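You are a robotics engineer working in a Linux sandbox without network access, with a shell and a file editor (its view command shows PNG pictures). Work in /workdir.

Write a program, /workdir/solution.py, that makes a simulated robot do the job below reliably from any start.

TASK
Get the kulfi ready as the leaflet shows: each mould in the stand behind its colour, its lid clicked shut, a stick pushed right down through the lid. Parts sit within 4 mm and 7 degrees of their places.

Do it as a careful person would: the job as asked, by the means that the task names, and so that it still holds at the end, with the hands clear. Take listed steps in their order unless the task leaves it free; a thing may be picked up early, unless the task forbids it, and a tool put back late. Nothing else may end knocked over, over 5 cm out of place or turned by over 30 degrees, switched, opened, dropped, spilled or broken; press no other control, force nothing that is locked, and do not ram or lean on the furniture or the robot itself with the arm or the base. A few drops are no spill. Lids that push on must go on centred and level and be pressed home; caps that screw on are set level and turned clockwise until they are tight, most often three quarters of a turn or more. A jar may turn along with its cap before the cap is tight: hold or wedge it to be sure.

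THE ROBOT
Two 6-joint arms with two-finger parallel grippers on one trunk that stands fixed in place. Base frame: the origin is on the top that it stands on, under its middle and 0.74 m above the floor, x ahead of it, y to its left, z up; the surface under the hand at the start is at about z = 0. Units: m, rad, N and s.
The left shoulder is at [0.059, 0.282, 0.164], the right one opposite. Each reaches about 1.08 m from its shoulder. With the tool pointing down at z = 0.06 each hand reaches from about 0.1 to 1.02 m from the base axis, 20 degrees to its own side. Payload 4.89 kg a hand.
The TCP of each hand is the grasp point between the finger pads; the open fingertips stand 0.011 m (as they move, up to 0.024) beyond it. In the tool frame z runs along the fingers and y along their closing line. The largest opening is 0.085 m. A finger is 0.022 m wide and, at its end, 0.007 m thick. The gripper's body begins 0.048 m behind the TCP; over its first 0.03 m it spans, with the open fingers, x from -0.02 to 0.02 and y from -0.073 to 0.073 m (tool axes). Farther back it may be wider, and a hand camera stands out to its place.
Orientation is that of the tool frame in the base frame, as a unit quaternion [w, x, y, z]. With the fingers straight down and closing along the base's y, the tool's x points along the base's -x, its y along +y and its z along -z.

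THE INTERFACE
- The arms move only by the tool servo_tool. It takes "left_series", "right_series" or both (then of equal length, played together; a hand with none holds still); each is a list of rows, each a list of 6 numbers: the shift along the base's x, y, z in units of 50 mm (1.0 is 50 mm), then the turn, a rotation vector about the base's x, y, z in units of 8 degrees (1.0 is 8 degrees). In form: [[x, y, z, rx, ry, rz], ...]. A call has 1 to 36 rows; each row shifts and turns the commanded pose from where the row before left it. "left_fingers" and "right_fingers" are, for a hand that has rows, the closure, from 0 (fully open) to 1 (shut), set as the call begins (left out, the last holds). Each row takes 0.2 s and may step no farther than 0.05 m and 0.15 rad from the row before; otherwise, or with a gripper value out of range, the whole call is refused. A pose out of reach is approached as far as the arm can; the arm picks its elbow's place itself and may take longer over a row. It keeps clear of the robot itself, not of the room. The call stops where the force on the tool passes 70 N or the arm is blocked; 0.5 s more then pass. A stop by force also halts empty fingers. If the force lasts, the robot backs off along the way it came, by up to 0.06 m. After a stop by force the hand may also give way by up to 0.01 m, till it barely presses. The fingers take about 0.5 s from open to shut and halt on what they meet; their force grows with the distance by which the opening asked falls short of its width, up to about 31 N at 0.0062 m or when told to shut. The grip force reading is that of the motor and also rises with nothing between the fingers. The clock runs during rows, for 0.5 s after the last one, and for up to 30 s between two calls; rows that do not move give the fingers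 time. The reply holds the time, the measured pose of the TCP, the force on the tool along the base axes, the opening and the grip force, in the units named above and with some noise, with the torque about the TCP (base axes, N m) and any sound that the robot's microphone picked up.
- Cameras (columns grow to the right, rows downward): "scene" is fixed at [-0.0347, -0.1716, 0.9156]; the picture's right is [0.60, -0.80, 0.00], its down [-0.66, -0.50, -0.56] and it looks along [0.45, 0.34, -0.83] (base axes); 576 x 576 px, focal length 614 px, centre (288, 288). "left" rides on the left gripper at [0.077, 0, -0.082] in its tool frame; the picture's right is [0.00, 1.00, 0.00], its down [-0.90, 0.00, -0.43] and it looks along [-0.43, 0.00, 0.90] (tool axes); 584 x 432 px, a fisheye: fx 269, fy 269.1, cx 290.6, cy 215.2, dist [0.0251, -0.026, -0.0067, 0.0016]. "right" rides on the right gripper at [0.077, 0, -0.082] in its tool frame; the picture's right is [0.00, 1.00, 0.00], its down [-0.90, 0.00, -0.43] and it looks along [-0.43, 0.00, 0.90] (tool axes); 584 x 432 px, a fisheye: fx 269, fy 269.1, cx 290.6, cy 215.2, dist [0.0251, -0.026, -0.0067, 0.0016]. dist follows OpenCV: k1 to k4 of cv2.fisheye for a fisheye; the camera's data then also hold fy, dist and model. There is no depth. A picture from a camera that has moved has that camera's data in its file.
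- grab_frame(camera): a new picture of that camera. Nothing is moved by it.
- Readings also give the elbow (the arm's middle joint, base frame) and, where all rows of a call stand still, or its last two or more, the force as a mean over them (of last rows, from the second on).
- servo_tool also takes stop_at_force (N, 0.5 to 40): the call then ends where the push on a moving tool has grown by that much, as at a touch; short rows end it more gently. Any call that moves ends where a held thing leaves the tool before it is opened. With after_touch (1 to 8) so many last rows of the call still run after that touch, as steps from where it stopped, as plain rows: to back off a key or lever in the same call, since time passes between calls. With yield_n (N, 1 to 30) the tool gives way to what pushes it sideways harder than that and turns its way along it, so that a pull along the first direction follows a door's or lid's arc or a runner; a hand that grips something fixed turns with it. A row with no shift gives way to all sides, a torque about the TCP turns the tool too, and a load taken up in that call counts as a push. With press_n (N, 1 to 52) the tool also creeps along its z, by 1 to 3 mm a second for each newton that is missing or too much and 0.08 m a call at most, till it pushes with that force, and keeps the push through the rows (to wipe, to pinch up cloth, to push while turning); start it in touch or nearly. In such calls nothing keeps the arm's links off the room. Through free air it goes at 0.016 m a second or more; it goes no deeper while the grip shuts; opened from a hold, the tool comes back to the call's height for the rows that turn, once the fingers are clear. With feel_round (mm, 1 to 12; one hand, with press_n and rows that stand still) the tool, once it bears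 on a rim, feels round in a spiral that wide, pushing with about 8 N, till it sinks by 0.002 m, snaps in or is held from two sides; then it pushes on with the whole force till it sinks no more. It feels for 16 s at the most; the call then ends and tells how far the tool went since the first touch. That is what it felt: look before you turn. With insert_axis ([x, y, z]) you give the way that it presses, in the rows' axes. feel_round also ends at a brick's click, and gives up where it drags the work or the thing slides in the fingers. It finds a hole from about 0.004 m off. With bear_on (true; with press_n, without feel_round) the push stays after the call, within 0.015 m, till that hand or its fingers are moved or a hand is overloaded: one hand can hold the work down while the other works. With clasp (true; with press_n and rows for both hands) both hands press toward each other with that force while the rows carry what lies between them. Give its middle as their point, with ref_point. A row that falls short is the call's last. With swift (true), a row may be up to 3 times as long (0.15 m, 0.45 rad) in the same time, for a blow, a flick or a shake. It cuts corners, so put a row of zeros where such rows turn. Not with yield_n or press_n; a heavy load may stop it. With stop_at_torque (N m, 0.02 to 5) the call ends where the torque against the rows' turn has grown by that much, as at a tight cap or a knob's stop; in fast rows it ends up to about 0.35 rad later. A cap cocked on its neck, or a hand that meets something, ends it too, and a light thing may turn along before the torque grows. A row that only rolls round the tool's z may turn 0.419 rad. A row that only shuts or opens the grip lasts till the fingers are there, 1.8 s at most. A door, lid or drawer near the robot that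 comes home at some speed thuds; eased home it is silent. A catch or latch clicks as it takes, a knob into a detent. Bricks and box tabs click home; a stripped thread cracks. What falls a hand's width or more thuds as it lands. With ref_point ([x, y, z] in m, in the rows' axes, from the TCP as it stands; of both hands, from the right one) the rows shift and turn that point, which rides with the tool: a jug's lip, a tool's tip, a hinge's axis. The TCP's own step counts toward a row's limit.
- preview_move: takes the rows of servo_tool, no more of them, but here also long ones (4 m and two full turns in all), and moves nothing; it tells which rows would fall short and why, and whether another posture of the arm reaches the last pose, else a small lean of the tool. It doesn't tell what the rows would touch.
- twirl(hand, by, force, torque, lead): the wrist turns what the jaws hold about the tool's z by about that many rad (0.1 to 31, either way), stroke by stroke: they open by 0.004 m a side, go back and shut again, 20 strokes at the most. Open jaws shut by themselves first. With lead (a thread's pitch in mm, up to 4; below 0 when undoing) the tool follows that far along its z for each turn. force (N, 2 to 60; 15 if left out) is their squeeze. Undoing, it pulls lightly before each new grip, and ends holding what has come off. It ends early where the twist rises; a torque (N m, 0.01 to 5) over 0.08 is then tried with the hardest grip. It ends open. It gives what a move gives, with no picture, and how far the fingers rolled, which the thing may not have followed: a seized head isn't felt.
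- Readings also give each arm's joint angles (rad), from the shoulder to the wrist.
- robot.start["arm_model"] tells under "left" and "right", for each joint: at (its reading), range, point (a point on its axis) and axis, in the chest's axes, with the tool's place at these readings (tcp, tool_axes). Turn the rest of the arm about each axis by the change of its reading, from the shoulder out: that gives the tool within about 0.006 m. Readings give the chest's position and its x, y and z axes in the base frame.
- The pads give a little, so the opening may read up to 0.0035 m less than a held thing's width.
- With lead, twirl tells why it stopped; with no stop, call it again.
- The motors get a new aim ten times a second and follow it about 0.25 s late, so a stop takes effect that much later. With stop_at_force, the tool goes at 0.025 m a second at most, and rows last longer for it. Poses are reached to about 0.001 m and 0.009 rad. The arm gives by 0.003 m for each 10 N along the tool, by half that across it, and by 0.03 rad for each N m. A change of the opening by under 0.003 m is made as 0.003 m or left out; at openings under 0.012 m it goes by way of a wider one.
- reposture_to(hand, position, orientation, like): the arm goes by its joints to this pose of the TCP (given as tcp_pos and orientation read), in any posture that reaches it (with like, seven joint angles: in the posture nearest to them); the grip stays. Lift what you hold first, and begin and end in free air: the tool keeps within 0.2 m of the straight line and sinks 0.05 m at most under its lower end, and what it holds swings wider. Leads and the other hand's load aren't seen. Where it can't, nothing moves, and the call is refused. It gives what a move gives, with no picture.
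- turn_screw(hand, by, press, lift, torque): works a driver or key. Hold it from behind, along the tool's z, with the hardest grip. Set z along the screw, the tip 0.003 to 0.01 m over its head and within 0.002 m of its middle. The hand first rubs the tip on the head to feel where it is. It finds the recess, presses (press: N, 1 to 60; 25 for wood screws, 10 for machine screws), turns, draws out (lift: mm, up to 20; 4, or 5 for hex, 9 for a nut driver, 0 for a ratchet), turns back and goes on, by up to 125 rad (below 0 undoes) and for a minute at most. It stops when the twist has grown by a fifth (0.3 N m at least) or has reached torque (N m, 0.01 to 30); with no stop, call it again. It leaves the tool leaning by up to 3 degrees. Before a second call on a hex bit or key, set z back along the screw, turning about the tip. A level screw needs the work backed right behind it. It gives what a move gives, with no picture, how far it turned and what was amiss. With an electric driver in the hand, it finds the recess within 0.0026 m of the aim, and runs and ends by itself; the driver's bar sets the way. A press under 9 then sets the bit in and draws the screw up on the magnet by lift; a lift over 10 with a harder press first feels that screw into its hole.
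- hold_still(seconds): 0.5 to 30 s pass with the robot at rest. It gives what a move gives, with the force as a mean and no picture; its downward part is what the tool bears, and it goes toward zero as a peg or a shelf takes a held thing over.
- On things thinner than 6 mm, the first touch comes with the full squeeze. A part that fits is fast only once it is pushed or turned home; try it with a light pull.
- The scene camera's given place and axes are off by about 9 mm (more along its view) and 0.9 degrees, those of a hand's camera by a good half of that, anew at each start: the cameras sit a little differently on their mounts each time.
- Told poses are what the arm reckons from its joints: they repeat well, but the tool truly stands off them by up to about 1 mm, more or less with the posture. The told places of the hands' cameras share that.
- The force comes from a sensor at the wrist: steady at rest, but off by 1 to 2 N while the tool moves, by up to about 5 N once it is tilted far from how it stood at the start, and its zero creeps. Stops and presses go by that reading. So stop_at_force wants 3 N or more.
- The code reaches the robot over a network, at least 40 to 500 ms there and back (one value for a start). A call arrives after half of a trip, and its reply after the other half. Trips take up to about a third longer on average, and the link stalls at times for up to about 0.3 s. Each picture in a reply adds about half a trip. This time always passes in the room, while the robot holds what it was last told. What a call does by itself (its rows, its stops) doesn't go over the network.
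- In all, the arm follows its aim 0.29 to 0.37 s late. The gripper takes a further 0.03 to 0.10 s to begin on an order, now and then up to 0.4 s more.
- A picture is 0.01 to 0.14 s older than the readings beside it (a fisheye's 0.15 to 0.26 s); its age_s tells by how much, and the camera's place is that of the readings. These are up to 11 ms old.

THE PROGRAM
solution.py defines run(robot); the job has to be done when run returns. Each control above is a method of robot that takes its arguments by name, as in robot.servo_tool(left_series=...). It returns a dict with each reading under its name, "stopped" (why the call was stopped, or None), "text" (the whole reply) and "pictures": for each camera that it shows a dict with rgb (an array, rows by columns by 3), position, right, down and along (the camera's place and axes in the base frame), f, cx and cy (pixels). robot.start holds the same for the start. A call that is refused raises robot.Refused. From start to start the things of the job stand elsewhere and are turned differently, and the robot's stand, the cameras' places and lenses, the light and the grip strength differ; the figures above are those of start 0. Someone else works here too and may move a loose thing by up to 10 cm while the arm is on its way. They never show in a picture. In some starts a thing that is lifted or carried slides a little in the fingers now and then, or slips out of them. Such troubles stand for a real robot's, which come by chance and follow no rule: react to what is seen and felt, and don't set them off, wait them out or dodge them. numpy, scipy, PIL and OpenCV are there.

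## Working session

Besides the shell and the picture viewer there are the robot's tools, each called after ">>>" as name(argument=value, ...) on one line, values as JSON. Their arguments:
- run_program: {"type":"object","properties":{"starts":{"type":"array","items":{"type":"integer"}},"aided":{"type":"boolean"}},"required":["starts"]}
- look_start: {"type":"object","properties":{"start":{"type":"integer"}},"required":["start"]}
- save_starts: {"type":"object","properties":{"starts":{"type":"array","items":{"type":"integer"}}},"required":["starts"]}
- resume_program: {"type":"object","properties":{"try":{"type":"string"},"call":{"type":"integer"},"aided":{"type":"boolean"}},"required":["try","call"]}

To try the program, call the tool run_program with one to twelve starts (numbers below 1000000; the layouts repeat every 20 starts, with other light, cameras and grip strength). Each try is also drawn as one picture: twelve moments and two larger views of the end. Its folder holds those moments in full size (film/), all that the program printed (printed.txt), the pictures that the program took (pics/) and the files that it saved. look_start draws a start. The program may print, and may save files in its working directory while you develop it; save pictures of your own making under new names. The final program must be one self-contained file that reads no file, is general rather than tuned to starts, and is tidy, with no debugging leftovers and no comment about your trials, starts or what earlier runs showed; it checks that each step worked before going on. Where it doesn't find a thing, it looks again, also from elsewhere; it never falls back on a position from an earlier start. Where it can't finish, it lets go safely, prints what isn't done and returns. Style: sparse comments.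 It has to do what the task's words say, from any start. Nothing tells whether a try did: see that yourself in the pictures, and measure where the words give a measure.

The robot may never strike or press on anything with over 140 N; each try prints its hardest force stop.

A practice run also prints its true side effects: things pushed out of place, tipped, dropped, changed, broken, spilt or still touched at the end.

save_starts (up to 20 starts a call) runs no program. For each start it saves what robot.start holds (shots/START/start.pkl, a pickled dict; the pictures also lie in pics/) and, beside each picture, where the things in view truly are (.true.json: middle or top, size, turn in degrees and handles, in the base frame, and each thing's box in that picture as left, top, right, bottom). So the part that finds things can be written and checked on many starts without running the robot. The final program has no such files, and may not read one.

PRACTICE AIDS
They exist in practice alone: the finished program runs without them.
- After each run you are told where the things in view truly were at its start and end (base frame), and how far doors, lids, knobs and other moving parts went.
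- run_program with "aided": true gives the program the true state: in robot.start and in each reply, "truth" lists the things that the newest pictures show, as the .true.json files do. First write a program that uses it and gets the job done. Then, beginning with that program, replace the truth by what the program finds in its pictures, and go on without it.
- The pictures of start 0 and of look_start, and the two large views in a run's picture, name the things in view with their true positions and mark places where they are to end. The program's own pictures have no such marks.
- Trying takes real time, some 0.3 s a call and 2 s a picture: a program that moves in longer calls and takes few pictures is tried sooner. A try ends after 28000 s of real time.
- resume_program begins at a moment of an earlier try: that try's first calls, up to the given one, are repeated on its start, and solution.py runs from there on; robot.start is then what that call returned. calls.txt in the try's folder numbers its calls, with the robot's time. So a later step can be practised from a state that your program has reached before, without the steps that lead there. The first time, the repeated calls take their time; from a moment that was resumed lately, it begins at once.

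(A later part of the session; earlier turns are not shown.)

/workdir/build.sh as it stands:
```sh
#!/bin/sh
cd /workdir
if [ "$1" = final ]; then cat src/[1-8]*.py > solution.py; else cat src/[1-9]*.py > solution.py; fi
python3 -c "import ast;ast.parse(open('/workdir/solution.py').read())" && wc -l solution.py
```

```bash
cd /workdir && sed -n 330,640p src/50_job.py
```

```text
        def in_reach(rest):
            return self.reachable(rest[1].moved(UP * 0.06 + WAY_OUT), rest[1].moved(UP * 0.06), rest[1])

        def handy(rest):
            return in_reach(rest) and self.plan_grasp(rest[0], rest[0].tilt > 100, 8)

        rests = list(self.rests())
        rest = cheapest(rests, room_for, handy, 80) or cheapest(rests, room_for, in_reach)
        if rest is None:
            raise Setback(f"there's nowhere to put the {self.held.kind} down")
        part, pose = rest
        self.travel(pose.moved(UP * 0.035), margin=0.005)
        self.check_grip()
        self.arm.feel(pose.moved(-UP * 0.006), 4, 0.002)
        self.room.loose.append(part)
        self.release(0.06)


# ---------------------------------------------------------------- the job

STICK_RISE = 0.02
GOALS = {**dict.fromkeys(COLOURS, (SEATED_RIM_Z, 0.06, 0.0)), "lid": (SHUT_LID_Z, 0.035, 0.7),
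         "stick": (SUNK_STICK_Z + STICK_RISE, SHUT_LID_Z + STICK.length + 0.035 - SUNK_STICK_Z - STICK_RISE, 0.0)}
PATIENCE = 12
LEFT_UNDONE = ("no mould", "no lid", "its lid isn't shut", "no stick", "its stick isn't right down")


class Job(Picker):
    def __init__(self, robot):
        super().__init__(robot)
        self.slot, self.failures, self.patience = None, Counter(), dict.fromkeys(SHAPES, PATIENCE)

    def holding(self, top, rotation):
        """The hand's pose that puts the top of the held part there, upright, with the least turn from that rotation."""
        rotation = turn(swing(rotation @ self.held.axis, UP)) @ rotation
        return Pose(top - rotation @ self.held.top, rotation)

    def plan_placing(self, slot):
        """The poses for a look at the place and for letting the held part go there; None if there are none."""
        z, height, share = GOALS[self.held.kind]
        top, gap = self.room.stand.place(slot, z), self.arm.width + 0.014
        upright = self.holding(top, DOWN).rotation
        if slant(upright) > MOST_SLANT + 8:
            return None
        poses = [self.holding(top, turn(UP * np.radians(yaw)) @ upright) for yaw in range(0, 360, 15)]
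        barred = [self.held.kind == "stick" and self.is_sight_barred(p, slot) for p in poses]
        pose = cheapest([(awkwardness(p) + 2 * bar, p) for p, bar in zip(poses, barred)],
                        lambda p: min(self.room.room_at(p, gap, slot=slot),
                                      self.room.clearance([hover_over(p, height, share)], gap, self.held) - 0.008),
                        lambda p: self.reachable(hover_over(p, height, share), p.moved(UP * height), p))
        return pose and (hover_over(pose, height, share), pose)

    def is_sight_barred(self, pose, slot):
        """Whether another stick would show at the foot of the held one when that touches the lid."""
        foot = self.held.carried(pose).foot
        line = np.linspace(pose.position + pose.rotation @ CAMERA, foot - 0.03 * UP, 30) + UP * (SHUT_LID_Z - foot[2])
        return any(part.kind == "stick" and part.distance(line).min() < 0.018 for part in self.room.in_stand(slot))

    def lid_has_slid(self, view):
        """Whether the held lid's outline shows plainly elsewhere than where it was gripped."""
        x, y, z = view.pose.rotation.T
        lid = self.held.carried(view.pose)
        lid.kind = "outline"
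        seen = fit([view], lid, [x * 0.002, z * 0.002], [y * 0.07, x * 0.04], 0.006)
        shift = np.abs(view.project(seen.surface()) - view.project(lid.surface())).mean()
        return shift > 1.8 and seen.score > 1.25 * seen_in([view], lid)

    def seat_mould(self, slot, view, pose):
        room = self.room
        filled = [s for s in SLOTS if room.stage[s] > EMPTY]
        stand = fit_stand(view.without([self.held.carried(view.pose), *room.in_stand()]), room.stand, filled)
        if stand.score > 0.35:
            room.stand = stand
        elif not self.failures[slot]:
            raise Setback("the stand isn't where it was")
        pose = self.holding(room.stand.place(slot, SEATED_RIM_Z), pose.rotation)
        self.travel(pose.at_height(view.pose.position[2]), margin=0.003)
        self.arm.feel(pose.moved(-UP * 0.008), 5)
        self.check_grip()
        if self.held.carried(self.arm.measured).top[2] > SEATED_RIM_Z + 0.028:
            self.well_held = False
            raise Setback("the mould doesn't go into the stand")
        room.stage[slot] = MOULD_IN
        self.release(0.045)
        view = self.look_down_at(pose, 0.055 if slant(pose.rotation) < 35 else 0.1)
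        seen = fit([view], room.finished(slot)[0], level(0.002))
        if seen.score < 0.35 or apart(seen.top, room.stand.place(slot, 0)) > 0.004:
            room.stage[slot] = EMPTY
            raise Setback("the mould doesn't stand in its place")

    def set_lid(self, slot, view, pose):
        room, arm = self.room, self.arm
        if self.lid_has_slid(view):
            self.well_held = False
            return
        view = view.without([self.held.carried(view.pose)])
        mould = fit([view], room.finished(slot)[0], level(0.002))
        if mould.score < 0.35:
            raise Setback("the mould isn't where it was")
        pose = self.holding(at_height(rim_middle(view, mould.top), SHUT_LID_Z), pose.rotation)
        self.travel(pose.moved(UP * 0.015), margin=0.001)
        arm.snapped = False
        if touched := arm.feel(pose.moved(UP * 0.005), 3, 0.0012):
            arm.feel_round(0.004, 12)
        else:
            touched = arm.feel(pose.moved(-UP * 0.006), 6)
        self.check_grip()
        if not arm.snapped and (not touched or self.held.carried(arm.measured).top[2] > SHUT_LID_Z + 0.005):
            self.well_held = False
            raise Setback("the lid doesn't go over the rim")
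        if not arm.snapped:
            arm.push(26)
        room.stage[slot] = LID_ON
        self.release(0.035)
        if arm.snapped:
            room.stage[slot] = LID_SHUT

    def point_at(self, slot, z, height):
        """Brings the shut fingertips that high over a place; returns the pose in which they would be at z."""
        top = self.room.stand.place(slot, z)
        rotations = [turn(UP * np.radians(yaw)) @ DOWN for yaw in range(0, 360, 15)]
        poses = [Pose(top - rotation[:, 2] * fingertip(0.0), rotation) for rotation in rotations]
        pose = cheapest([(awkwardness(p), p) for p in poses], lambda p: self.room.room_at(p, 0.0, slot=slot),
                        lambda p: self.reachable(p.moved(UP * height), p))
        if pose is None:
            raise Setback("no way to press")
        self.arm.gap = 0.0
        self.travel(pose.moved(UP * height), margin=0.003)
        return pose

    def press_lid(self, slot):
        arm, pose = self.arm, self.point_at(slot, SHUT_LID_Z, 0.02)
        arm.snapped, lowest = False, np.inf
        if arm.feel(pose.moved(-UP * 0.006), 5) and arm.measured.position[2] < pose.position[2] + 0.012:
            for force in (32, 44, 56):
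                if not arm.snapped:
                    lowest = arm.push(force)
        shut = arm.snapped or lowest < pose.position[2] + 0.0015
        self.room.stage[slot] = LID_SHUT if shut else MOULD_IN
        if not shut:
            raise Setback("the lid doesn't click shut")
        arm.move([pose.moved(UP * 0.02)])

    def sight_foot(self, view, z):
        """Where the held stick's foot shows, given its height."""
        ray = stick_end(view, self.held.carried(view.pose))
        if ray is None:
            raise Setback("the stick's foot can't be seen")
        return view.meet(ray, z)

    def correct_stick(self, foot, pose):
        """Takes it that the stick has turned about the pads and slid along itself till its foot is there."""
        pads = UP * (fingertip(0.005) - GRIPS["stick"].from_tip)
        pinch = self.held.top - self.held.axis * ((self.held.top - pads) @ self.held.axis)
        axis = unit(pose.position + pose.rotation @ pinch - foot)
        self.held = Part("stick", foot + axis * STICK.length, axis).relative(pose)

    def probe(self, point, reach):
        """Lowers the stick's foot on to a point of a lid; returns where it shows and how much too low it got."""
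        arm = self.arm
        pose = self.holding(point + UP * STICK.length, arm.pose.rotation)
        arm.move([arm.pose.at_height(max(arm.pose.position[2], pose.position[2] + 0.01)), pose.moved(UP * reach)], 0.01)
        touched = arm.feel(pose.moved(-UP * reach), 4, 0.002)
        self.check_grip()
        foot = self.sight_foot(self.look(), SHUT_LID_Z)
        if touched and apart(foot, point) > 0.03:
            raise Setback("the stick's foot doesn't show where it should")
        return foot, pose.position[2] - arm.measured.position[2], touched

    def set_stick(self, slot, view, pose):
        room, arm = self.room, self.arm
        stick = self.held.carried(view.pose)
        lid = fit([view.without([stick])], room.finished(slot)[1], level(0.002))
        hole = lid_hole(view, lid.top)
        if lid.score < 0.4 or hole is None:
            raise Setback("the lid isn't where it was")
        self.correct_stick(self.sight_foot(view, stick.foot[2]), view.pose)
        # a touch beside the hole tells just how far the stick stands out of the fingers
        for side in (0.01, -0.01, 0.013):
            foot, _, touched = self.probe(hole + side * view.pose.rotation[:, 1], 0.018)
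            if touched:
                self.correct_stick(foot, arm.measured)
                if 0.006 < apart(foot, hole) < 0.022:
                    break
        else:
            raise Setback("the stick doesn't meet the lid")
        for miss in (0, 0, 0.002, -0.002, 0.0035, -0.0035):
            foot, sunk, _ = self.probe(hole + miss * unit(at_height(view.eye - hole, 0.0)), 0.008)
            if sunk > 0.002 and apart(foot, hole) < 0.007:
                break
            if sunk < 0.002:
                self.correct_stick(foot, arm.measured)
        else:
            raise Setback("the stick doesn't find the hole")
        above_lid = GOALS["stick"][0] - STICK.length - SHUT_LID_Z
        arm.feel(arm.pose.moved(UP * (above_lid + sunk)), 30)
        room.stage[slot] = STICK_IN
        self.release(0.08)

    def press_stick(self, slot):
        arm, pose = self.arm, self.point_at(slot, SUNK_STICK_Z, 0.068)
        arm.feel(pose.moved(-UP * 0.012), 25 + 7 * min(self.failures[slot], 2))
        if arm.measured.position[2] < pose.position[2] - 0.008:
            self.room.stage[slot] = LID_SHUT
            raise Setback("there is no stick to press")
        if arm.measured.position[2] > pose.position[2] + 0.003:
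            raise Setback("the stick isn't right down")
        self.room.stage[slot] = DONE
        arm.move([pose.moved(UP * 0.02)])

    def next_slots(self):
        """The places to work on, best first: all moulds come before the lids, and these before the sticks."""
        room = self.room
        slots = [slot for slot in SLOTS if room.stage[slot] < DONE and self.patience[room.wanted(slot)] > 0]
        step = min(((room.stage[slot] + 1) // 2 for slot in slots), default=0)
        return sorted((slot for slot in slots if (room.stage[slot] + 1) // 2 == step), key=lambda slot: (
            self.held is not None and room.wanted(slot) != self.held.kind,
            -self.patience[room.wanted(slot)], self.failures[slot], -room.stage[slot],
            room.stand.colours.index(slot[0]) != 1))

    def advance(self, slots):
        """Takes the next step at one of the places; returns whether that brought the job on."""
        room, slot = self.room, slots[0]
        kind, before = room.wanted(slot), sum(room.stage.values())
        self.slot = slot
        if not self.held and room.stage[slot] in (LID_ON, STICK_IN):
            (self.press_lid if kind == "lid" else self.press_stick)(slot)
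            return True
        if not self.held:
            if not room.of_kind(kind) or self.patience[kind] == PATIENCE // 2:
                self.search(kind)
            if not room.of_kind(kind):
                self.patience[kind] -= PATIENCE // 2
                return sum(room.stage.values()) > before
            self.fetch(kind)
        for self.slot in slots:
            suits = room.wanted(self.slot) == self.held.kind and room.stage[self.slot] not in (LID_ON, STICK_IN)
            if self.well_held and suits and (poses := self.plan_placing(self.slot)):
                view = self.look_from(poses[0])
                self.check_grip()
                {"lid": self.set_lid, "stick": self.set_stick}.get(kind, self.seat_mould)(self.slot, view, poses[1])
                break
        else:
            self.put_down()
        return sum(room.stage.values()) > before

    def back_off(self):
        """Frees the hand after a setback and finds out whether it still holds its part."""
        arm = self.arm
        if self.held:
            arm.fingers(0.0)
            if arm.width < min(self.held.shape.foot_radius, 0.01) - 0.0005:
                self.held = None
        if not self.held:
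            arm.fingers(min(arm.width + 0.014, OPEN))
        if arm.pose.position[2] < 0.2:
            arm.play(between(arm.pose, [arm.pose.moved(UP * 0.05)], 0.015, 0.1))
        arm.pose = arm.measured

    def work(self):
        checked, trouble = False, False
        for _ in range(20 * len(SLOTS)):
            slots = self.next_slots()
            if checked and not slots:
                break
            kind = self.room.wanted(slots[0]) if slots else "stick"
            try:
                if trouble:
                    trouble = False
                    self.back_off()
                    self.survey(self.arm.pose.position)
                elif not slots:
                    self.survey(self.room.stand.middle, height=0.24, kinds=())
                    checked = True
                elif self.advance(slots):
                    self.patience[kind], self.failures[self.slot], checked = PATIENCE, 0, False
                else:
                    self.patience[kind] -= 1
            except Setback as why:
                print("setback:", why)
                self.patience[kind] -= 1
                self.failures[self.slot] += 1
                trouble = True

    def leave(self):
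        """Puts down what the hand still holds and takes the hand clear."""
        for step in (self.back_off, self.put_down, lambda: self.travel(pointing_down(OVERVIEWS[0]))):
            try:
                if self.held or step != self.put_down:
                    step()
            except Setback as why:
                print("setback:", why)


def run(robot):
    job = Job(robot)
    for _ in range(3):
        try:
            job.prepare()
        except Setback as why:
            print("setback:", why)
        else:
            job.work()
            break
    job.leave()
    undone = [f"{colour} place {row + 1}: {LEFT_UNDONE[stage]}"
              for (colour, row), stage in job.room.stage.items() if stage < DONE]
    print("not done: " + "; ".join(undone) if undone else "all six are ready")
```

```bash
cd /workdir && ./build.sh final && awk 'length>125' solution.py | wc -l && grep -n -i -E "dev|debug|truth|open\(|pickle|start [0-9]|trial" solution.py; python3 -m pyflakes solution.py 2>/dev/null | head; cp solution.py dev/final_v7.py; rm -rf dev/src_v7; cp -r src dev/src_v7; ls dev/extra.py
```

```text
1794 solution.py
0
261:        self.develop(gain)
267:    def develop(self, gain):
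357:        trials = mean + random.standard_normal((count, len(mean))) @ np.linalg.cholesky(covariance).T
358:        trials[0] = mean
359:        best = trials[np.argsort(-score(trials))[:count // 8]]
1264:            overview.develop(self.gain)ls: cannot access 'dev/extra.py': No such file or directory
```

>>> run_program(starts=[4011,4012,4014,4015,4016,4017,4018,4019,4003,4008,4013,4002])

```text
start 4011: the program ran to its end; ended at 1054 s after 770 calls; force stops 0; side effects: none; picture: runs/040_start4011/film.png
truly, at the start (base frame, m): kulfi stand middle [0.335, 0.209, 0.022], turned -99.0 degrees; green mould middle [0.397, 0.467, 0.046], turned -90.0 degrees; bamboo stick middle [0.427, 0.029, 0.064], turned -90.0 degrees; green mould middle [0.287, 0.543, 0.046], turned -90.0 degrees; bamboo stick middle [0.427, -0.007, 0.064], turned -90.0 degrees; orange mould middle [0.287, 0.391, 0.046], turned -90.0 degrees; bamboo stick middle [0.427, -0.043, 0.064], turned -90.0 degrees; orange mould middle [0.396, 0.557, 0.046], turned 72.0 degrees; bamboo stick middle [0.427, -0.079, 0.064], turned -90.0 degrees; pink mould middle [0.287, 0.467, 0.046], turned -90.0 degrees; bamboo stick middle [0.427, -0.115, 0.064], turned -90.0 degrees; pink mould middle [0.388, 0.396, 0.046], turned 13.0 degrees; bamboo stick middle [0.427, -0.151, 0.064], turned -90.0 degrees; mould lid middle [0.259, 0.019, 0.016], turned 90.0 degrees; mould lid middle [0.259, -0.061, 0.016], turned 90.0 degrees; mould lid middle [0.259, -0.141, 0.016], turned 90.0 degrees
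truly, at the end (base frame, m): kulfi stand middle [0.333, 0.21, 0.022], turned -98.0 degrees; green mould middle [0.388, 0.279, 0.045], turned -111.0 degrees; bamboo stick middle [0.377, 0.204, 0.083], turned -41.0 degrees; green mould middle [0.317, 0.289, 0.045], turned -95.0 degrees; bamboo stick middle [0.306, 0.214, 0.083], turned -138.0 degrees; orange mould middle [0.377, 0.204, 0.045], turned -76.0 degrees; bamboo stick middle [0.387, 0.279, 0.083], turned -140.0 degrees; orange mould middle [0.305, 0.214, 0.045], turned -61.0 degrees; bamboo stick middle [0.317, 0.289, 0.083], turned -139.0 degrees; pink mould middle [0.295, 0.14, 0.045], turned -95.0 degrees; bamboo stick middle [0.367, 0.13, 0.083], turned -139.0 degrees; pink mould middle [0.367, 0.13, 0.045], turned 6.0 degrees; bamboo stick middle [0.295, 0.14, 0.083], turned -98.0 degrees; mould lid middle [0.305, 0.214, 0.079], turned 78.0 degrees; mould lid middle [0.317, 0.289, 0.079], turned 98.0 degrees; mould lid middle [0.295, 0.14, 0.079], turned 98.0 degrees
setback: the orange isn't where it was
setback: stopped in row 5 (left hand): the held thing left the tool; the commanded pose is now the measured one
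setback: stopped in row 13 (left hand): the held thing left the tool; the commanded pose is now the measured one
setback: stopped in row 6 (left hand): the held thing left the tool; the commanded pose is now the measured one
all six are ready

start 4012: the program ran to its end; ended at 885 s after 542 calls; force stops 0; side effects: none; picture: runs/040_start4012/film.png
truly, at the start (base frame, m): kulfi stand middle [0.257, 0.201, 0.022], turned -92.0 degrees; green mould middle [0.346, 0.468, 0.046], turned -83.0 degrees; bamboo stick middle [0.377, 0.029, 0.064], turned -90.0 degrees; green mould middle [0.228, 0.53, 0.046], turned -83.0 degrees; bamboo stick middle [0.377, -0.007, 0.064], turned -90.0 degrees; orange mould middle [0.246, 0.379, 0.046], turned -83.0 degrees; bamboo stick middle [0.377, -0.043, 0.064], turned -90.0 degrees; orange mould middle [0.337, 0.543, 0.046], turned -83.0 degrees; bamboo stick middle [0.377, -0.079, 0.064], turned -90.0 degrees; pink mould middle [0.237, 0.455, 0.046], turned -83.0 degrees; bamboo stick middle [0.377, -0.115, 0.064], turned -90.0 degrees; pink mould middle [0.355, 0.392, 0.046], turned -83.0 degrees; bamboo stick middle [0.377, -0.151, 0.064], turned -90.0 degrees; mould lid middle [0.209, 0.019, 0.016], turned 90.0 degrees; mould lid middle [0.209, -0.061, 0.016], turned 90.0 degrees; mould lid middle [0.209, -0.141, 0.016], turned 90.0 degrees
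truly, at the end (base frame, m): kulfi stand middle [0.257, 0.201, 0.022], turned -92.0 degrees; green mould middle [0.305, 0.274, 0.045], turned -79.0 degrees; bamboo stick middle [0.301, 0.199, 0.083], turned -133.0 degrees; green mould middle [0.233, 0.278, 0.045], turned -94.0 degrees; bamboo stick middle [0.231, 0.203, 0.083], turned -147.0 degrees; orange mould middle [0.301, 0.199, 0.045], turned -80.0 degrees; bamboo stick middle [0.306, 0.274, 0.083], turned -146.0 degrees; orange mould middle [0.231, 0.203, 0.045], turned -80.0 degrees; bamboo stick middle [0.234, 0.278, 0.083], turned -147.0 degrees; pink mould middle [0.226, 0.128, 0.045], turned -81.0 degrees; bamboo stick middle [0.299, 0.124, 0.083], turned -148.0 degrees; pink mould middle [0.299, 0.124, 0.045], turned -80.0 degrees; bamboo stick middle [0.227, 0.127, 0.083], turned -87.0 degrees; mould lid middle [0.231, 0.203, 0.079], turned 93.0 degrees; mould lid middle [0.233, 0.278, 0.079], turned 93.0 degrees; mould lid middle [0.226, 0.128, 0.079], turned 88.0 degrees
setback: the lid isn't where it was
all six are ready

start 4014: the program ran to its end; ended at 729 s after 507 calls; force stops 0; side effects: none; picture: runs/040_start4014/film.png
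truly, at the start (base frame, m): kulfi stand middle [0.337, 0.196, 0.022], turned -95.0 degrees; green mould middle [0.398, 0.456, 0.046], turned -95.0 degrees; bamboo stick middle [0.427, 0.029, 0.064], turned -90.0 degrees; green mould middle [0.295, 0.54, 0.046], turned -95.0 degrees; bamboo stick middle [0.427, -0.007, 0.064], turned -90.0 degrees; orange mould middle [0.283, 0.389, 0.046], turned -95.0 degrees; bamboo stick middle [0.427, -0.043, 0.064], turned -90.0 degrees; orange mould middle [0.404, 0.532, 0.046], turned -95.0 degrees; bamboo stick middle [0.427, -0.079, 0.064], turned -90.0 degrees; pink mould middle [0.289, 0.465, 0.046], turned -95.0 degrees; bamboo stick middle [0.427, -0.115, 0.064], turned -90.0 degrees; pink mould middle [0.381, 0.375, 0.046], turned 113.0 degrees; bamboo stick middle [0.427, -0.151, 0.064], turned -90.0 degrees; mould lid middle [0.259, 0.019, 0.016], turned 90.0 degrees; mould lid middle [0.259, -0.061, 0.016], turned 90.0 degrees; mould lid middle [0.259, -0.141, 0.016], turned 90.0 degrees
truly, at the end (base frame, m): kulfi stand middle [0.337, 0.196, 0.022], turned -95.0 degrees; green mould middle [0.388, 0.267, 0.045], turned -91.0 degrees; bamboo stick middle [0.382, 0.193, 0.083], turned -41.0 degrees; green mould middle [0.317, 0.273, 0.045], turned -89.0 degrees; bamboo stick middle [0.31, 0.199, 0.083], turned -130.0 degrees; orange mould middle [0.381, 0.193, 0.045], turned -88.0 degrees; bamboo stick middle [0.389, 0.268, 0.083], turned -41.0 degrees; orange mould middle [0.31, 0.199, 0.045], turned -89.0 degrees; bamboo stick middle [0.317, 0.274, 0.083], turned -143.0 degrees; pink mould middle [0.304, 0.124, 0.045], turned -89.0 degrees; bamboo stick middle [0.375, 0.118, 0.083], turned -143.0 degrees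; pink mould middle [0.375, 0.118, 0.045], turned 117.0 degrees; bamboo stick middle [0.304, 0.124, 0.083], turned -71.0 degrees; mould lid middle [0.31, 0.199, 0.079], turned 95.0 degrees; mould lid middle [0.317, 0.273, 0.079], turned 119.0 degrees; mould lid middle [0.304, 0.124, 0.079], turned 111.0 degrees
all six are ready

start 4015: the program ran to its end; ended at 691 s after 506 calls; force stops 0; side effects: none; picture: runs/040_start4015/film.png
truly, at the start (base frame, m): kulfi stand middle [0.34, 0.165, 0.022], turned -90.0 degrees; green mould middle [0.397, 0.417, 0.046], turned -90.0 degrees; bamboo stick middle [0.427, -0.021, 0.064], turned -90.0 degrees; green mould middle [0.268, 0.509, 0.046], turned 85.0 degrees; bamboo stick middle [0.427, -0.057, 0.064], turned -90.0 degrees; orange mould middle [0.287, 0.341, 0.046], turned -90.0 degrees; bamboo stick middle [0.427, -0.093, 0.064], turned -90.0 degrees; orange mould middle [0.39, 0.505, 0.046], turned -66.0 degrees; bamboo stick middle [0.427, -0.129, 0.064], turned -90.0 degrees; pink mould middle [0.287, 0.417, 0.046], turned -90.0 degrees; bamboo stick middle [0.427, -0.165, 0.064], turned -90.0 degrees; pink mould middle [0.397, 0.341, 0.046], turned -90.0 degrees; bamboo stick middle [0.427, -0.201, 0.064], turned -90.0 degrees; mould lid middle [0.259, -0.031, 0.016], turned 90.0 degrees; mould lid middle [0.259, -0.111, 0.016], turned 90.0 degrees; mould lid middle [0.259, -0.191, 0.016], turned 90.0 degrees
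truly, at the end (base frame, m): kulfi stand middle [0.34, 0.165, 0.022], turned -90.0 degrees; green mould middle [0.385, 0.239, 0.045], turned -90.0 degrees; bamboo stick middle [0.385, 0.165, 0.083], turned -150.0 degrees; green mould middle [0.313, 0.239, 0.045], turned 85.0 degrees; bamboo stick middle [0.313, 0.165, 0.083], turned -150.0 degrees; orange mould middle [0.385, 0.165, 0.045], turned -90.0 degrees; bamboo stick middle [0.386, 0.239, 0.083], turned -147.0 degrees; orange mould middle [0.313, 0.166, 0.045], turned -66.0 degrees; bamboo stick middle [0.314, 0.239, 0.083], turned -149.0 degrees; pink mould middle [0.313, 0.09, 0.045], turned -90.0 degrees; bamboo stick middle [0.384, 0.089, 0.083], turned -150.0 degrees; pink mould middle [0.384, 0.09, 0.045], turned -90.0 degrees; bamboo stick middle [0.314, 0.09, 0.083], turned -90.0 degrees; mould lid middle [0.313, 0.166, 0.079], turned 90.0 degrees; mould lid middle [0.313, 0.239, 0.079], turned 118.0 degrees; mould lid middle [0.313, 0.09, 0.079], turned 90.0 degrees
all six are ready

start 4016: the program ran to its end; ended at 730 s after 509 calls; force stops 0; side effects: none; picture: runs/040_start4016/film.png
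truly, at the start (base frame, m): kulfi stand middle [0.335, 0.192, 0.022], turned -91.0 degrees; green mould middle [0.406, 0.444, 0.046], turned -92.0 degrees; bamboo stick middle [0.427, 0.029, 0.064], turned -90.0 degrees; green mould middle [0.299, 0.525, 0.046], turned -92.0 degrees; bamboo stick middle [0.427, -0.007, 0.064], turned -90.0 degrees; orange mould middle [0.293, 0.373, 0.046], turned -92.0 degrees; bamboo stick middle [0.427, -0.043, 0.064], turned -90.0 degrees; orange mould middle [0.409, 0.52, 0.046], turned -92.0 degrees; bamboo stick middle [0.427, -0.079, 0.064], turned -90.0 degrees; pink mould middle [0.296, 0.449, 0.046], turned -92.0 degrees; bamboo stick middle [0.427, -0.115, 0.064], turned -90.0 degrees; pink mould middle [0.403, 0.369, 0.046], turned -92.0 degrees; bamboo stick middle [0.427, -0.151, 0.064], turned -90.0 degrees; mould lid middle [0.259, 0.019, 0.016], turned 90.0 degrees; mould lid middle [0.259, -0.061, 0.016], turned 90.0 degrees; mould lid middle [0.259, -0.141, 0.016], turned 90.0 degrees
truly, at the end (base frame, m): kulfi stand middle [0.335, 0.192, 0.022], turned -91.0 degrees; green mould middle [0.381, 0.267, 0.045], turned -91.0 degrees; bamboo stick middle [0.38, 0.191, 0.083], turned -28.0 degrees; green mould middle [0.308, 0.268, 0.045], turned -91.0 degrees; bamboo stick middle [0.307, 0.194, 0.083], turned -135.0 degrees; orange mould middle [0.379, 0.191, 0.045], turned -91.0 degrees; bamboo stick middle [0.382, 0.267, 0.083], turned -45.0 degrees; orange mould middle [0.307, 0.193, 0.045], turned -92.0 degrees; bamboo stick middle [0.309, 0.269, 0.083], turned -149.0 degrees; pink mould middle [0.306, 0.118, 0.045], turned -92.0 degrees; bamboo stick middle [0.377, 0.117, 0.083], turned -149.0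 degrees; pink mould middle [0.377, 0.117, 0.045], turned -91.0 degrees; bamboo stick middle [0.305, 0.118, 0.083], turned -89.0 degrees; mould lid middle [0.307, 0.193, 0.079], turned 91.0 degrees; mould lid middle [0.308, 0.268, 0.079], turned 92.0 degrees; mould lid middle [0.306, 0.118, 0.079], turned 134.0 degrees
all six are ready

start 4017: the program ran to its end; ended at 772 s after 494 calls; force stops 0; side effects: none; picture: runs/040_start4017/film.png
truly, at the start (base frame, m): kulfi stand middle [0.344, 0.105, 0.022], turned -97.0 degrees; green mould middle [0.393, 0.363, 0.046], turned -92.0 degrees; bamboo stick middle [0.427, -0.071, 0.064], turned -90.0 degrees; green mould middle [0.286, 0.443, 0.046], turned -92.0 degrees; bamboo stick middle [0.427, -0.107, 0.064], turned -90.0 degrees; orange mould middle [0.28, 0.291, 0.046], turned -92.0 degrees; bamboo stick middle [0.427, -0.143, 0.064], turned -90.0 degrees; orange mould middle [0.396, 0.439, 0.046], turned -92.0 degrees; bamboo stick middle [0.427, -0.179, 0.064], turned -90.0 degrees; pink mould middle [0.283, 0.367, 0.046], turned -92.0 degrees; bamboo stick middle [0.427, -0.215, 0.064], turned -90.0 degrees; pink mould middle [0.39, 0.287, 0.046], turned -92.0 degrees; bamboo stick middle [0.427, -0.251, 0.064], turned -90.0 degrees; mould lid middle [0.259, -0.081, 0.016], turned 90.0 degrees; mould lid middle [0.259, -0.161, 0.016], turned 90.0 degrees; mould lid middle [0.259, -0.241, 0.016], turned 90.0 degrees
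truly, at the end (base frame, m): kulfi stand middle [0.344, 0.105, 0.022], turned -97.0 degrees; green mould middle [0.397, 0.174, 0.045], turned -85.0 degrees; bamboo stick middle [0.389, 0.098, 0.083], turned -140.0 degrees; green mould middle [0.325, 0.182, 0.045], turned -85.0 degrees; bamboo stick middle [0.318, 0.107, 0.083], turned -41.0 degrees; orange mould middle [0.389, 0.099, 0.045], turned -84.0 degrees; bamboo stick middle [0.398, 0.174, 0.083], turned -41.0 degrees; orange mould middle [0.318, 0.108, 0.045], turned -81.0 degrees; bamboo stick middle [0.326, 0.182, 0.083], turned -139.0 degrees; pink mould middle [0.308, 0.033, 0.045], turned -85.0 degrees; bamboo stick middle [0.378, 0.024, 0.083], turned -40.0 degrees; pink mould middle [0.379, 0.025, 0.045], turned -85.0 degrees; bamboo stick middle [0.308, 0.033, 0.083], turned -80.0 degrees; mould lid middle [0.318, 0.108, 0.079], turned 98.0 degrees; mould lid middle [0.325, 0.182, 0.079], turned 113.0 degrees; mould lid middle [0.308, 0.033, 0.079], turned 113.0 degrees
all six are ready

start 4018: the program ran to its end; ended at 639 s after 496 calls; force stops 0; side effects: none; picture: runs/040_start4018/film.png
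truly, at the start (base frame, m): kulfi stand middle [0.332, 0.201, 0.022], turned -86.0 degrees; green mould middle [0.394, 0.486, 0.046], turned -84.0 degrees; bamboo stick middle [0.427, 0.029, 0.064], turned -90.0 degrees; green mould middle [0.276, 0.549, 0.046], turned -84.0 degrees; bamboo stick middle [0.427, -0.007, 0.064], turned -90.0 degrees; orange mould middle [0.293, 0.398, 0.046], turned -84.0 degrees; bamboo stick middle [0.427, -0.043, 0.064], turned -90.0 degrees; orange mould middle [0.385, 0.561, 0.046], turned -84.0 degrees; bamboo stick middle [0.427, -0.079, 0.064], turned -90.0 degrees; pink mould middle [0.284, 0.473, 0.046], turned -84.0 degrees; bamboo stick middle [0.427, -0.115, 0.064], turned -90.0 degrees; pink mould middle [0.416, 0.402, 0.046], turned 171.0 degrees; bamboo stick middle [0.427, -0.151, 0.064], turned -90.0 degrees; mould lid middle [0.259, 0.019, 0.016], turned 90.0 degrees; mould lid middle [0.259, -0.061, 0.016], turned 90.0 degrees; mould lid middle [0.259, -0.141, 0.016], turned 90.0 degrees
truly, at the end (base frame, m): kulfi stand middle [0.332, 0.201, 0.022], turned -86.0 degrees; green mould middle [0.371, 0.279, 0.045], turned -87.0 degrees; bamboo stick middle [0.377, 0.204, 0.083], turned -36.0 degrees; green mould middle [0.299, 0.274, 0.045], turned -89.0 degrees; bamboo stick middle [0.305, 0.199, 0.083], turned -35.0 degrees; orange mould middle [0.376, 0.205, 0.045], turned -88.0 degrees; bamboo stick middle [0.371, 0.279, 0.083], turned -140.0 degrees; orange mould middle [0.305, 0.199, 0.045], turned -87.0 degrees; bamboo stick middle [0.299, 0.274, 0.083], turned -139.0 degrees; pink mould middle [0.31, 0.125, 0.045], turned -88.0 degrees; bamboo stick middle [0.383, 0.13, 0.083], turned -36.0 degrees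; pink mould middle [0.382, 0.13, 0.045], turned 167.0 degrees; bamboo stick middle [0.31, 0.125, 0.083], turned -95.0 degrees; mould lid middle [0.305, 0.199, 0.079], turned 73.0 degrees; mould lid middle [0.299, 0.274, 0.079], turned 115.0 degrees; mould lid middle [0.31, 0.125, 0.079], turned 115.0 degrees
all six are ready

start 4019: the program ran to its end; ended at 750 s after 504 calls; force stops 0; side effects: none; picture: runs/040_start4019/film.png
truly, at the start (base frame, m): kulfi stand middle [0.276, 0.165, 0.022], turned -90.0 degrees; green mould middle [0.357, 0.432, 0.046], turned -88.0 degrees; bamboo stick middle [0.377, -0.021, 0.064], turned -90.0 degrees; green mould middle [0.245, 0.504, 0.046], turned -88.0 degrees; bamboo stick middle [0.377, -0.057, 0.064], turned -90.0 degrees; orange mould middle [0.25, 0.352, 0.046], turned -88.0 degrees; bamboo stick middle [0.377, -0.093, 0.064], turned -90.0 degrees; orange mould middle [0.355, 0.508, 0.046], turned -88.0 degrees; bamboo stick middle [0.377, -0.129, 0.064], turned -90.0 degrees; pink mould middle [0.247, 0.428, 0.046], turned -88.0 degrees; bamboo stick middle [0.377, -0.165, 0.064], turned -90.0 degrees; pink mould middle [0.36, 0.356, 0.046], turned -88.0 degrees; bamboo stick middle [0.377, -0.201, 0.064], turned -90.0 degrees; mould lid middle [0.209, -0.031, 0.016], turned 90.0 degrees; mould lid middle [0.209, -0.111, 0.016], turned 90.0 degrees; mould lid middle [0.209, -0.191, 0.016], turned 90.0 degrees
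truly, at the end (base frame, m): kulfi stand middle [0.276, 0.165, 0.022], turned -90.0 degrees; bamboo stick middle [0.321, 0.166, 0.083], turned -29.0 degrees; bamboo stick middle [0.248, 0.166, 0.083], turned -30.0 degrees; orange mould middle [0.32, 0.166, 0.045], turned -59.0 degrees; bamboo stick middle [0.321, 0.24, 0.083], turned -31.0 degrees; bamboo stick middle [0.249, 0.24, 0.083], turned -29.0 degrees; pink mould middle [0.247, 0.091, 0.045], turned -88.0 degrees; bamboo stick middle [0.32, 0.091, 0.083], turned -150.0 degrees; pink mould middle [0.32, 0.091, 0.045], turned -86.0 degrees; bamboo stick middle [0.247, 0.09, 0.083], turned -90.0 degrees; mould lid middle [0.248, 0.166, 0.079], turned 90.0 degrees; mould lid middle [0.248, 0.24, 0.079], turned 120.0 degrees; mould lid middle [0.247, 0.091, 0.079], turned 90.0 degrees; mould lid middle [0.32, 0.166, 0.079], turned 90.0 degrees; mould lid middle [0.32, 0.24, 0.079], turned 90.0 degrees; mould lid middle [0.32, 0.091, 0.079], turned 120.0 degrees
all six are ready

start 4003: the program ran to its end; ended at 686 s after 626 calls; force stops 0; side effects: none; picture: runs/040_start4003/film.png
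truly, at the start (base frame, m): kulfi stand middle [0.223, 0.162, 0.022], turned -93.0 degrees; green mould middle [0.312, 0.435, 0.046], turned -89.0 degrees; bamboo stick middle [0.327, -0.021, 0.064], turned -90.0 degrees; green mould middle [0.201, 0.51, 0.046], turned -89.0 degrees; bamboo stick middle [0.327, -0.057, 0.064], turned -90.0 degrees; orange mould middle [0.203, 0.358, 0.046], turned -89.0 degrees; bamboo stick middle [0.327, -0.093, 0.064], turned -90.0 degrees; orange mould middle [0.311, 0.511, 0.046], turned -89.0 degrees; bamboo stick middle [0.327, -0.129, 0.064], turned -90.0 degrees; pink mould middle [0.202, 0.434, 0.046], turned -89.0 degrees; bamboo stick middle [0.327, -0.165, 0.064], turned -90.0 degrees; pink mould middle [0.313, 0.359, 0.046], turned -89.0 degrees; bamboo stick middle [0.327, -0.201, 0.064], turned -90.0 degrees; mould lid middle [0.159, -0.031, 0.016], turned 90.0 degrees; mould lid middle [0.159, -0.111, 0.016], turned 90.0 degrees; mould lid middle [0.159, -0.191, 0.016], turned 90.0 degrees
truly, at the end (base frame, m): kulfi stand middle [0.223, 0.162, 0.022], turned -93.0 degrees; green mould middle [0.272, 0.233, 0.045], turned -85.0 degrees; bamboo stick middle [0.267, 0.158, 0.083], turned -26.0 degrees; bamboo stick middle [0.196, 0.162, 0.083], turned -146.0 degrees; orange mould middle [0.268, 0.159, 0.045], turned -86.0 degrees; bamboo stick middle [0.272, 0.233, 0.083], turned -42.0 degrees; orange mould middle [0.196, 0.162, 0.045], turned -83.0 degrees; bamboo stick middle [0.2, 0.237, 0.083], turned -146.0 degrees; pink mould middle [0.191, 0.088, 0.045], turned -101.0 degrees; bamboo stick middle [0.263, 0.083, 0.083], turned -146.0 degrees; pink mould middle [0.263, 0.084, 0.045], turned -85.0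 degrees; bamboo stick middle [0.191, 0.087, 0.083], turned -86.0 degrees; mould lid middle [0.196, 0.162, 0.079], turned 93.0 degrees; mould lid middle [0.2, 0.237, 0.079], turned 96.0 degrees; mould lid middle [0.191, 0.088, 0.079], turned 94.0 degrees; mould lid middle [0.268, 0.159, 0.079], turned 93.0 degrees
all six are ready

start 4008: the program ran to its end; ended at 811 s after 548 calls; force stops 0; side effects: none; picture: runs/040_start4008/film.png
truly, at the start (base frame, m): kulfi stand middle [0.297, 0.175, 0.022], turned 165.0 degrees; green mould middle [0.341, 0.446, 0.046], turned -83.0 degrees; bamboo stick middle [0.377, -0.021, 0.064], turned -90.0 degrees; green mould middle [0.223, 0.509, 0.046], turned -83.0 degrees; bamboo stick middle [0.377, -0.057, 0.064], turned -90.0 degrees; orange mould middle [0.244, 0.345, 0.046], turned 171.0 degrees; bamboo stick middle [0.377, -0.093, 0.064], turned -90.0 degrees; orange mould middle [0.347, 0.523, 0.046], turned 152.0 degrees; bamboo stick middle [0.377, -0.129, 0.064], turned -90.0 degrees; pink mould middle [0.232, 0.433, 0.046], turned -83.0 degrees; bamboo stick middle [0.377, -0.165, 0.064], turned -90.0 degrees; pink mould middle [0.356, 0.358, 0.046], turned 36.0 degrees; bamboo stick middle [0.377, -0.201, 0.064], turned -90.0 degrees; mould lid middle [0.209, -0.031, 0.016], turned 90.0 degrees; mould lid middle [0.209, -0.111, 0.016], turned 90.0 degrees; mould lid middle [0.209, -0.191, 0.016], turned 90.0 degrees
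truly, at the end (base frame, m): kulfi stand middle [0.297, 0.175, 0.022], turned 165.0 degrees; green mould middle [0.358, 0.114, 0.045], turned -79.0 degrees; bamboo stick middle [0.286, 0.132, 0.083], turned -135.0 degrees; green mould middle [0.377, 0.184, 0.045], turned -83.0 degrees; bamboo stick middle [0.307, 0.203, 0.083], turned -31.0 degrees; orange mould middle [0.286, 0.132, 0.045], turned -176.0 degrees; bamboo stick middle [0.358, 0.114, 0.083], turned -31.0 degrees; orange mould middle [0.306, 0.203, 0.045], turned 151.0 degrees; bamboo stick middle [0.377, 0.183, 0.083], turned -45.0 degrees; pink mould middle [0.231, 0.222, 0.045], turned -83.0 degrees; bamboo stick middle [0.214, 0.151, 0.083], turned -30.0 degrees; pink mould middle [0.214, 0.152, 0.045], turned 36.0 degrees; bamboo stick middle [0.231, 0.222, 0.083], turned -91.0 degrees; mould lid middle [0.306, 0.203, 0.079], turned 105.0 degrees; mould lid middle [0.214, 0.152, 0.079], turned 80.0 degrees; mould lid middle [0.377, 0.184, 0.079], turned 105.0 degrees
setback: the lid isn't where it was
all six are ready

start 4013: the program ran to its end; ended at 641 s after 493 calls; force stops 0; side effects: none; picture: runs/040_start4013/film.png
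truly, at the start (base frame, m): kulfi stand middle [0.333, 0.06, 0.022], turned -96.0 degrees; green mould middle [0.401, 0.325, 0.046], turned -91.0 degrees; bamboo stick middle [0.427, -0.121, 0.064], turned -90.0 degrees; green mould middle [0.293, 0.403, 0.046], turned -91.0 degrees; bamboo stick middle [0.427, -0.157, 0.064], turned -90.0 degrees; orange mould middle [0.29, 0.251, 0.046], turned -91.0 degrees; bamboo stick middle [0.427, -0.193, 0.064], turned -90.0 degrees; orange mould middle [0.403, 0.401, 0.046], turned -91.0 degrees; bamboo stick middle [0.427, -0.229, 0.064], turned -90.0 degrees; pink mould middle [0.298, 0.317, 0.046], turned -105.0 degrees; bamboo stick middle [0.427, -0.265, 0.064], turned -90.0 degrees; pink mould middle [0.4, 0.249, 0.046], turned -91.0 degrees; bamboo stick middle [0.427, -0.301, 0.064], turned -90.0 degrees; mould lid middle [0.259, -0.131, 0.016], turned 90.0 degrees; mould lid middle [0.259, -0.211, 0.016], turned 90.0 degrees; mould lid middle [0.259, -0.291, 0.016], turned 90.0 degrees
truly, at the end (base frame, m): kulfi stand middle [0.334, 0.06, 0.022], turned -96.0 degrees; green mould middle [0.385, 0.131, 0.045], turned -84.0 degrees; bamboo stick middle [0.377, 0.056, 0.083], turned -46.0 degrees; green mould middle [0.315, 0.139, 0.045], turned -83.0 degrees; bamboo stick middle [0.306, 0.064, 0.083], turned -41.0 degrees; orange mould middle [0.377, 0.056, 0.045], turned -130.0 degrees; bamboo stick middle [0.386, 0.131, 0.083], turned -41.0 degrees; orange mould middle [0.306, 0.065, 0.045], turned -84.0 degrees; bamboo stick middle [0.315, 0.139, 0.083], turned -140.0 degrees; pink mould middle [0.298, -0.01, 0.045], turned -98.0 degrees; bamboo stick middle [0.369, -0.019, 0.083], turned -141.0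 degrees; pink mould middle [0.369, -0.018, 0.045], turned -84.0 degrees; bamboo stick middle [0.298, -0.01, 0.083], turned -80.0 degrees; mould lid middle [0.306, 0.065, 0.079], turned 96.0 degrees; mould lid middle [0.315, 0.139, 0.079], turned 113.0 degrees; mould lid middle [0.298, -0.01, 0.079], turned 112.0 degrees
all six are ready

start 4002: the program ran to its end; ended at 654 s after 491 calls; force stops 0; side effects: none; picture: runs/040_start4002/film.png
truly, at the start (base frame, m): kulfi stand middle [0.347, 0.198, 0.022], turned -91.0 degrees; green mould middle [0.403, 0.467, 0.046], turned -88.0 degrees; bamboo stick middle [0.427, 0.029, 0.064], turned -90.0 degrees; green mould middle [0.291, 0.54, 0.046], turned -88.0 degrees; bamboo stick middle [0.427, -0.007, 0.064], turned -90.0 degrees; orange mould middle [0.296, 0.388, 0.046], turned -88.0 degrees; bamboo stick middle [0.427, -0.043, 0.064], turned -90.0 degrees; orange mould middle [0.401, 0.543, 0.046], turned -88.0 degrees; bamboo stick middle [0.427, -0.079, 0.064], turned -90.0 degrees; pink mould middle [0.293, 0.464, 0.046], turned -88.0 degrees; bamboo stick middle [0.427, -0.115, 0.064], turned -90.0 degrees; pink mould middle [0.406, 0.391, 0.046], turned -88.0 degrees; bamboo stick middle [0.427, -0.151, 0.064], turned -90.0 degrees; mould lid middle [0.259, 0.019, 0.016], turned 90.0 degrees; mould lid middle [0.259, -0.061, 0.016], turned 90.0 degrees; mould lid middle [0.259, -0.141, 0.016], turned 90.0 degrees
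truly, at the end (base frame, m): kulfi stand middle [0.347, 0.198, 0.022], turned -91.0 degrees; green mould middle [0.392, 0.273, 0.045], turned -86.0 degrees; bamboo stick middle [0.392, 0.198, 0.083], turned -150.0 degrees; green mould middle [0.321, 0.274, 0.045], turned -87.0 degrees; bamboo stick middle [0.319, 0.198, 0.083], turned -29.0 degrees; orange mould middle [0.392, 0.198, 0.045], turned -86.0 degrees; bamboo stick middle [0.392, 0.273, 0.083], turned -149.0 degrees; orange mould middle [0.319, 0.198, 0.045], turned -87.0 degrees; bamboo stick middle [0.321, 0.274, 0.083], turned -149.0 degrees; pink mould middle [0.318, 0.124, 0.045], turned -87.0 degrees; bamboo stick middle [0.391, 0.123, 0.083], turned -138.0 degrees; pink mould middle [0.39, 0.123, 0.045], turned -87.0 degrees; bamboo stick middle [0.319, 0.125, 0.083], turned -89.0 degrees; mould lid middle [0.319, 0.198, 0.079], turned 58.0 degrees; mould lid middle [0.321, 0.274, 0.079], turned 91.0 degrees; mould lid middle [0.318, 0.124, 0.079], turned 91.0 degrees
all six are ready
```

```bash
cd /workdir && ls runs/040_start4011 runs/040_start4011/film && ls runs/040_start4011/pics | tail -5 && cat dev/sv.py
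```

```text
runs/040_start4011:
calls.txt
film
film.png
pics
printed.txt
solution.py

runs/040_start4011/film:
00_0s.png
01_50s.png
02_92s.png
03_132s.png
04_190s.png
05_238s.png
06_345s.png
07_431s.png
08_605s.png
09_827s.png
10_920s.png
11_1054s.png
813_left.png
816_left.json
816_left.png
819_left.json
819_left.png
from lib import *
# sv.py run cols mode ids...
S=load(sys.argv[1]); full=sys.argv[3]=='f'
cv2.imwrite('dev/m1.png',mont([tile(view(S,int(k)),s=1,box=(0,584,0,432)) if full else tile(view(S,int(k)),s=1.6) for k in sys.argv[4:]],int(sys.argv[2])))
```

View /workdir/runs/040_start4011/film.png

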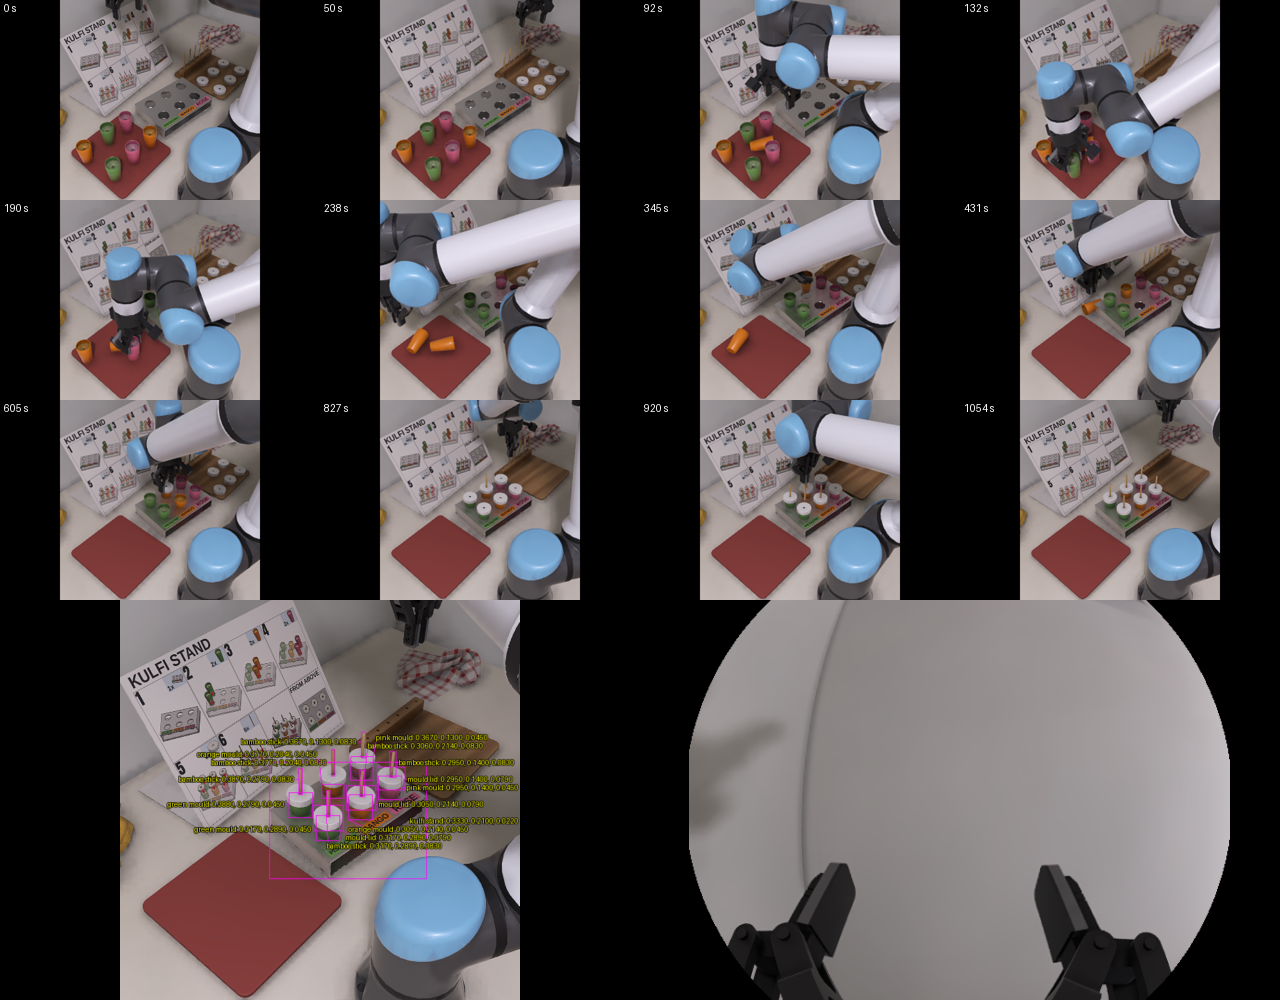

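```bash
cd /workdir && head -c 5000 runs/040_start4011/calls.txt | cut -c1-200 | head -70; ls runs/040_start4011/pics | grep png | sort -n | head -40 | tr '\n' ' '; cat dev/moves.py
```

```text
1 5.4 s servo_tool
2 8.6 s servo_tool
3 8.8 s preview_move
4 10.2 s servo_tool
5 10.3 s grab_frame
6 11.3 s preview_move
7 14.3 s servo_tool
8 14.4 s grab_frame
9 14.6 s preview_move
10 19.3 s servo_tool
11 19.4 s grab_frame
12 19.6 s preview_move
13 25.4 s servo_tool
14 25.6 s grab_frame
15 25.8 s preview_move
16 29.8 s servo_tool
17 29.9 s grab_frame
18 30.1 s preview_move
19 33.0 s servo_tool
20 33.1 s grab_frame
21 33.3 s preview_move
22 36.3 s servo_tool
23 36.5 s grab_frame
24 49.6 s preview_move
25 49.8 s preview_move
26 54.2 s servo_tool
27 54.4 s grab_frame
28 56.0 s servo_tool
29 57.6 s servo_tool
30 57.7 s preview_move
31 61.8 s servo_tool
32 61.9 s grab_frame
33 62.2 s preview_move
34 66.0 s servo_tool
35 66.1 s grab_frame
36 66.3 s preview_move
37 70.1 s servo_tool
38 70.3 s grab_frame
39 91.6 s preview_move
40 91.8 s preview_move
41 96.6 s servo_tool
42 96.7 s grab_frame
43 97.0 s preview_move
44 98.8 s servo_tool
45 101.4 s servo_tool
46 101.5 s grab_frame
47 103.8 s servo_tool
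48 105.4 s servo_tool
49 105.6 s preview_move
50 105.8 s preview_move
51 109.5 s servo_tool
52 109.6 s grab_frame
53 109.9 s preview_move
54 111.3 s servo_tool
55 114.9 s servo_tool
56 116.3 s servo_tool
57 118.1 s servo_tool
58 118.3 s preview_move
59 120.1 s servo_tool
60 120.2 s grab_frame
61 120.6 s preview_move
62 120.8 s preview_move
63 124.0 s servo_tool
64 124.1 s grab_frame
65 124.3 s preview_move
66 126.2 s servo_tool
67 128.8 s servo_tool
68 128.9 s grab_frame
69 130.5 s servo_tool
70 132.1 s servo_tool
000_left.png 000_right.png 000_scene.png 006_left.png 010_left.png 014_left.png 018_left.png 021_left.png 025_left.png 028_left.png 033_left.png 040_left.png 043_left.png 047_left.png 052_left.png 057_left.png 065_left.png 074_left.png 079_left.png 083_left.png 090_left.png 099_left.png 104_left.png 108_left.png 116_left.png 125_left.png 130_left.png 134_left.png 142_left.png 151_left.png 155_left.png 160_left.png 172_left.png 175_left.png 179_left.png 207_left.png 210_left.png 214_left.png 236_left.png 241_left.png import pickle,sys,numpy as np
for run in sys.argv[1:]:
    S=pickle.load(open('/workdir/runs/%s/shots.pkl'%run,'rb'))
    last=None
    for k,d in enumerate(S):
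        ms=[(t['name'][:4],t['centre'],t.get('tilt')) for t in d['truth'] or [] if t['name'].endswith('mould') and t['centre'][1]>d['stand'][1]+0.13] if d['stand'] is not None else []
        if k<27: print(k,'call',d['call'],np.round(d['tcp'],2),d['held'] and d['held'][0],' '.join('%s(%d %d t%s)'%(n,c[0]*1e3,c[1]*1e3,t) for n,c,t in ms))
```

```bash
cd /workdir && python3 - <<'E'
import glob,cv2,numpy as np
tiles=[]
for d in sorted(glob.glob('runs/040_start*')):
    f=sorted(glob.glob(d+'/film/11_*.png'))[0]
    im=cv2.imread(f)
    h,w=im.shape[:2]
    im=cv2.resize(im[int(h*.15):int(h*.85),int(w*.25):int(w*.95)],(440,440),interpolation=cv2.INTER_CUBIC)
    cv2.putText(im,d[-4:],(5,20),0,0.7,(0,255,255),2)
    tiles.append(im)
cv2.imwrite('dev/m1.png',np.vstack([np.hstack(tiles[i:i+4]) for i in range(0,12,4)]))
print('ok')
E
```

```text
ok
```

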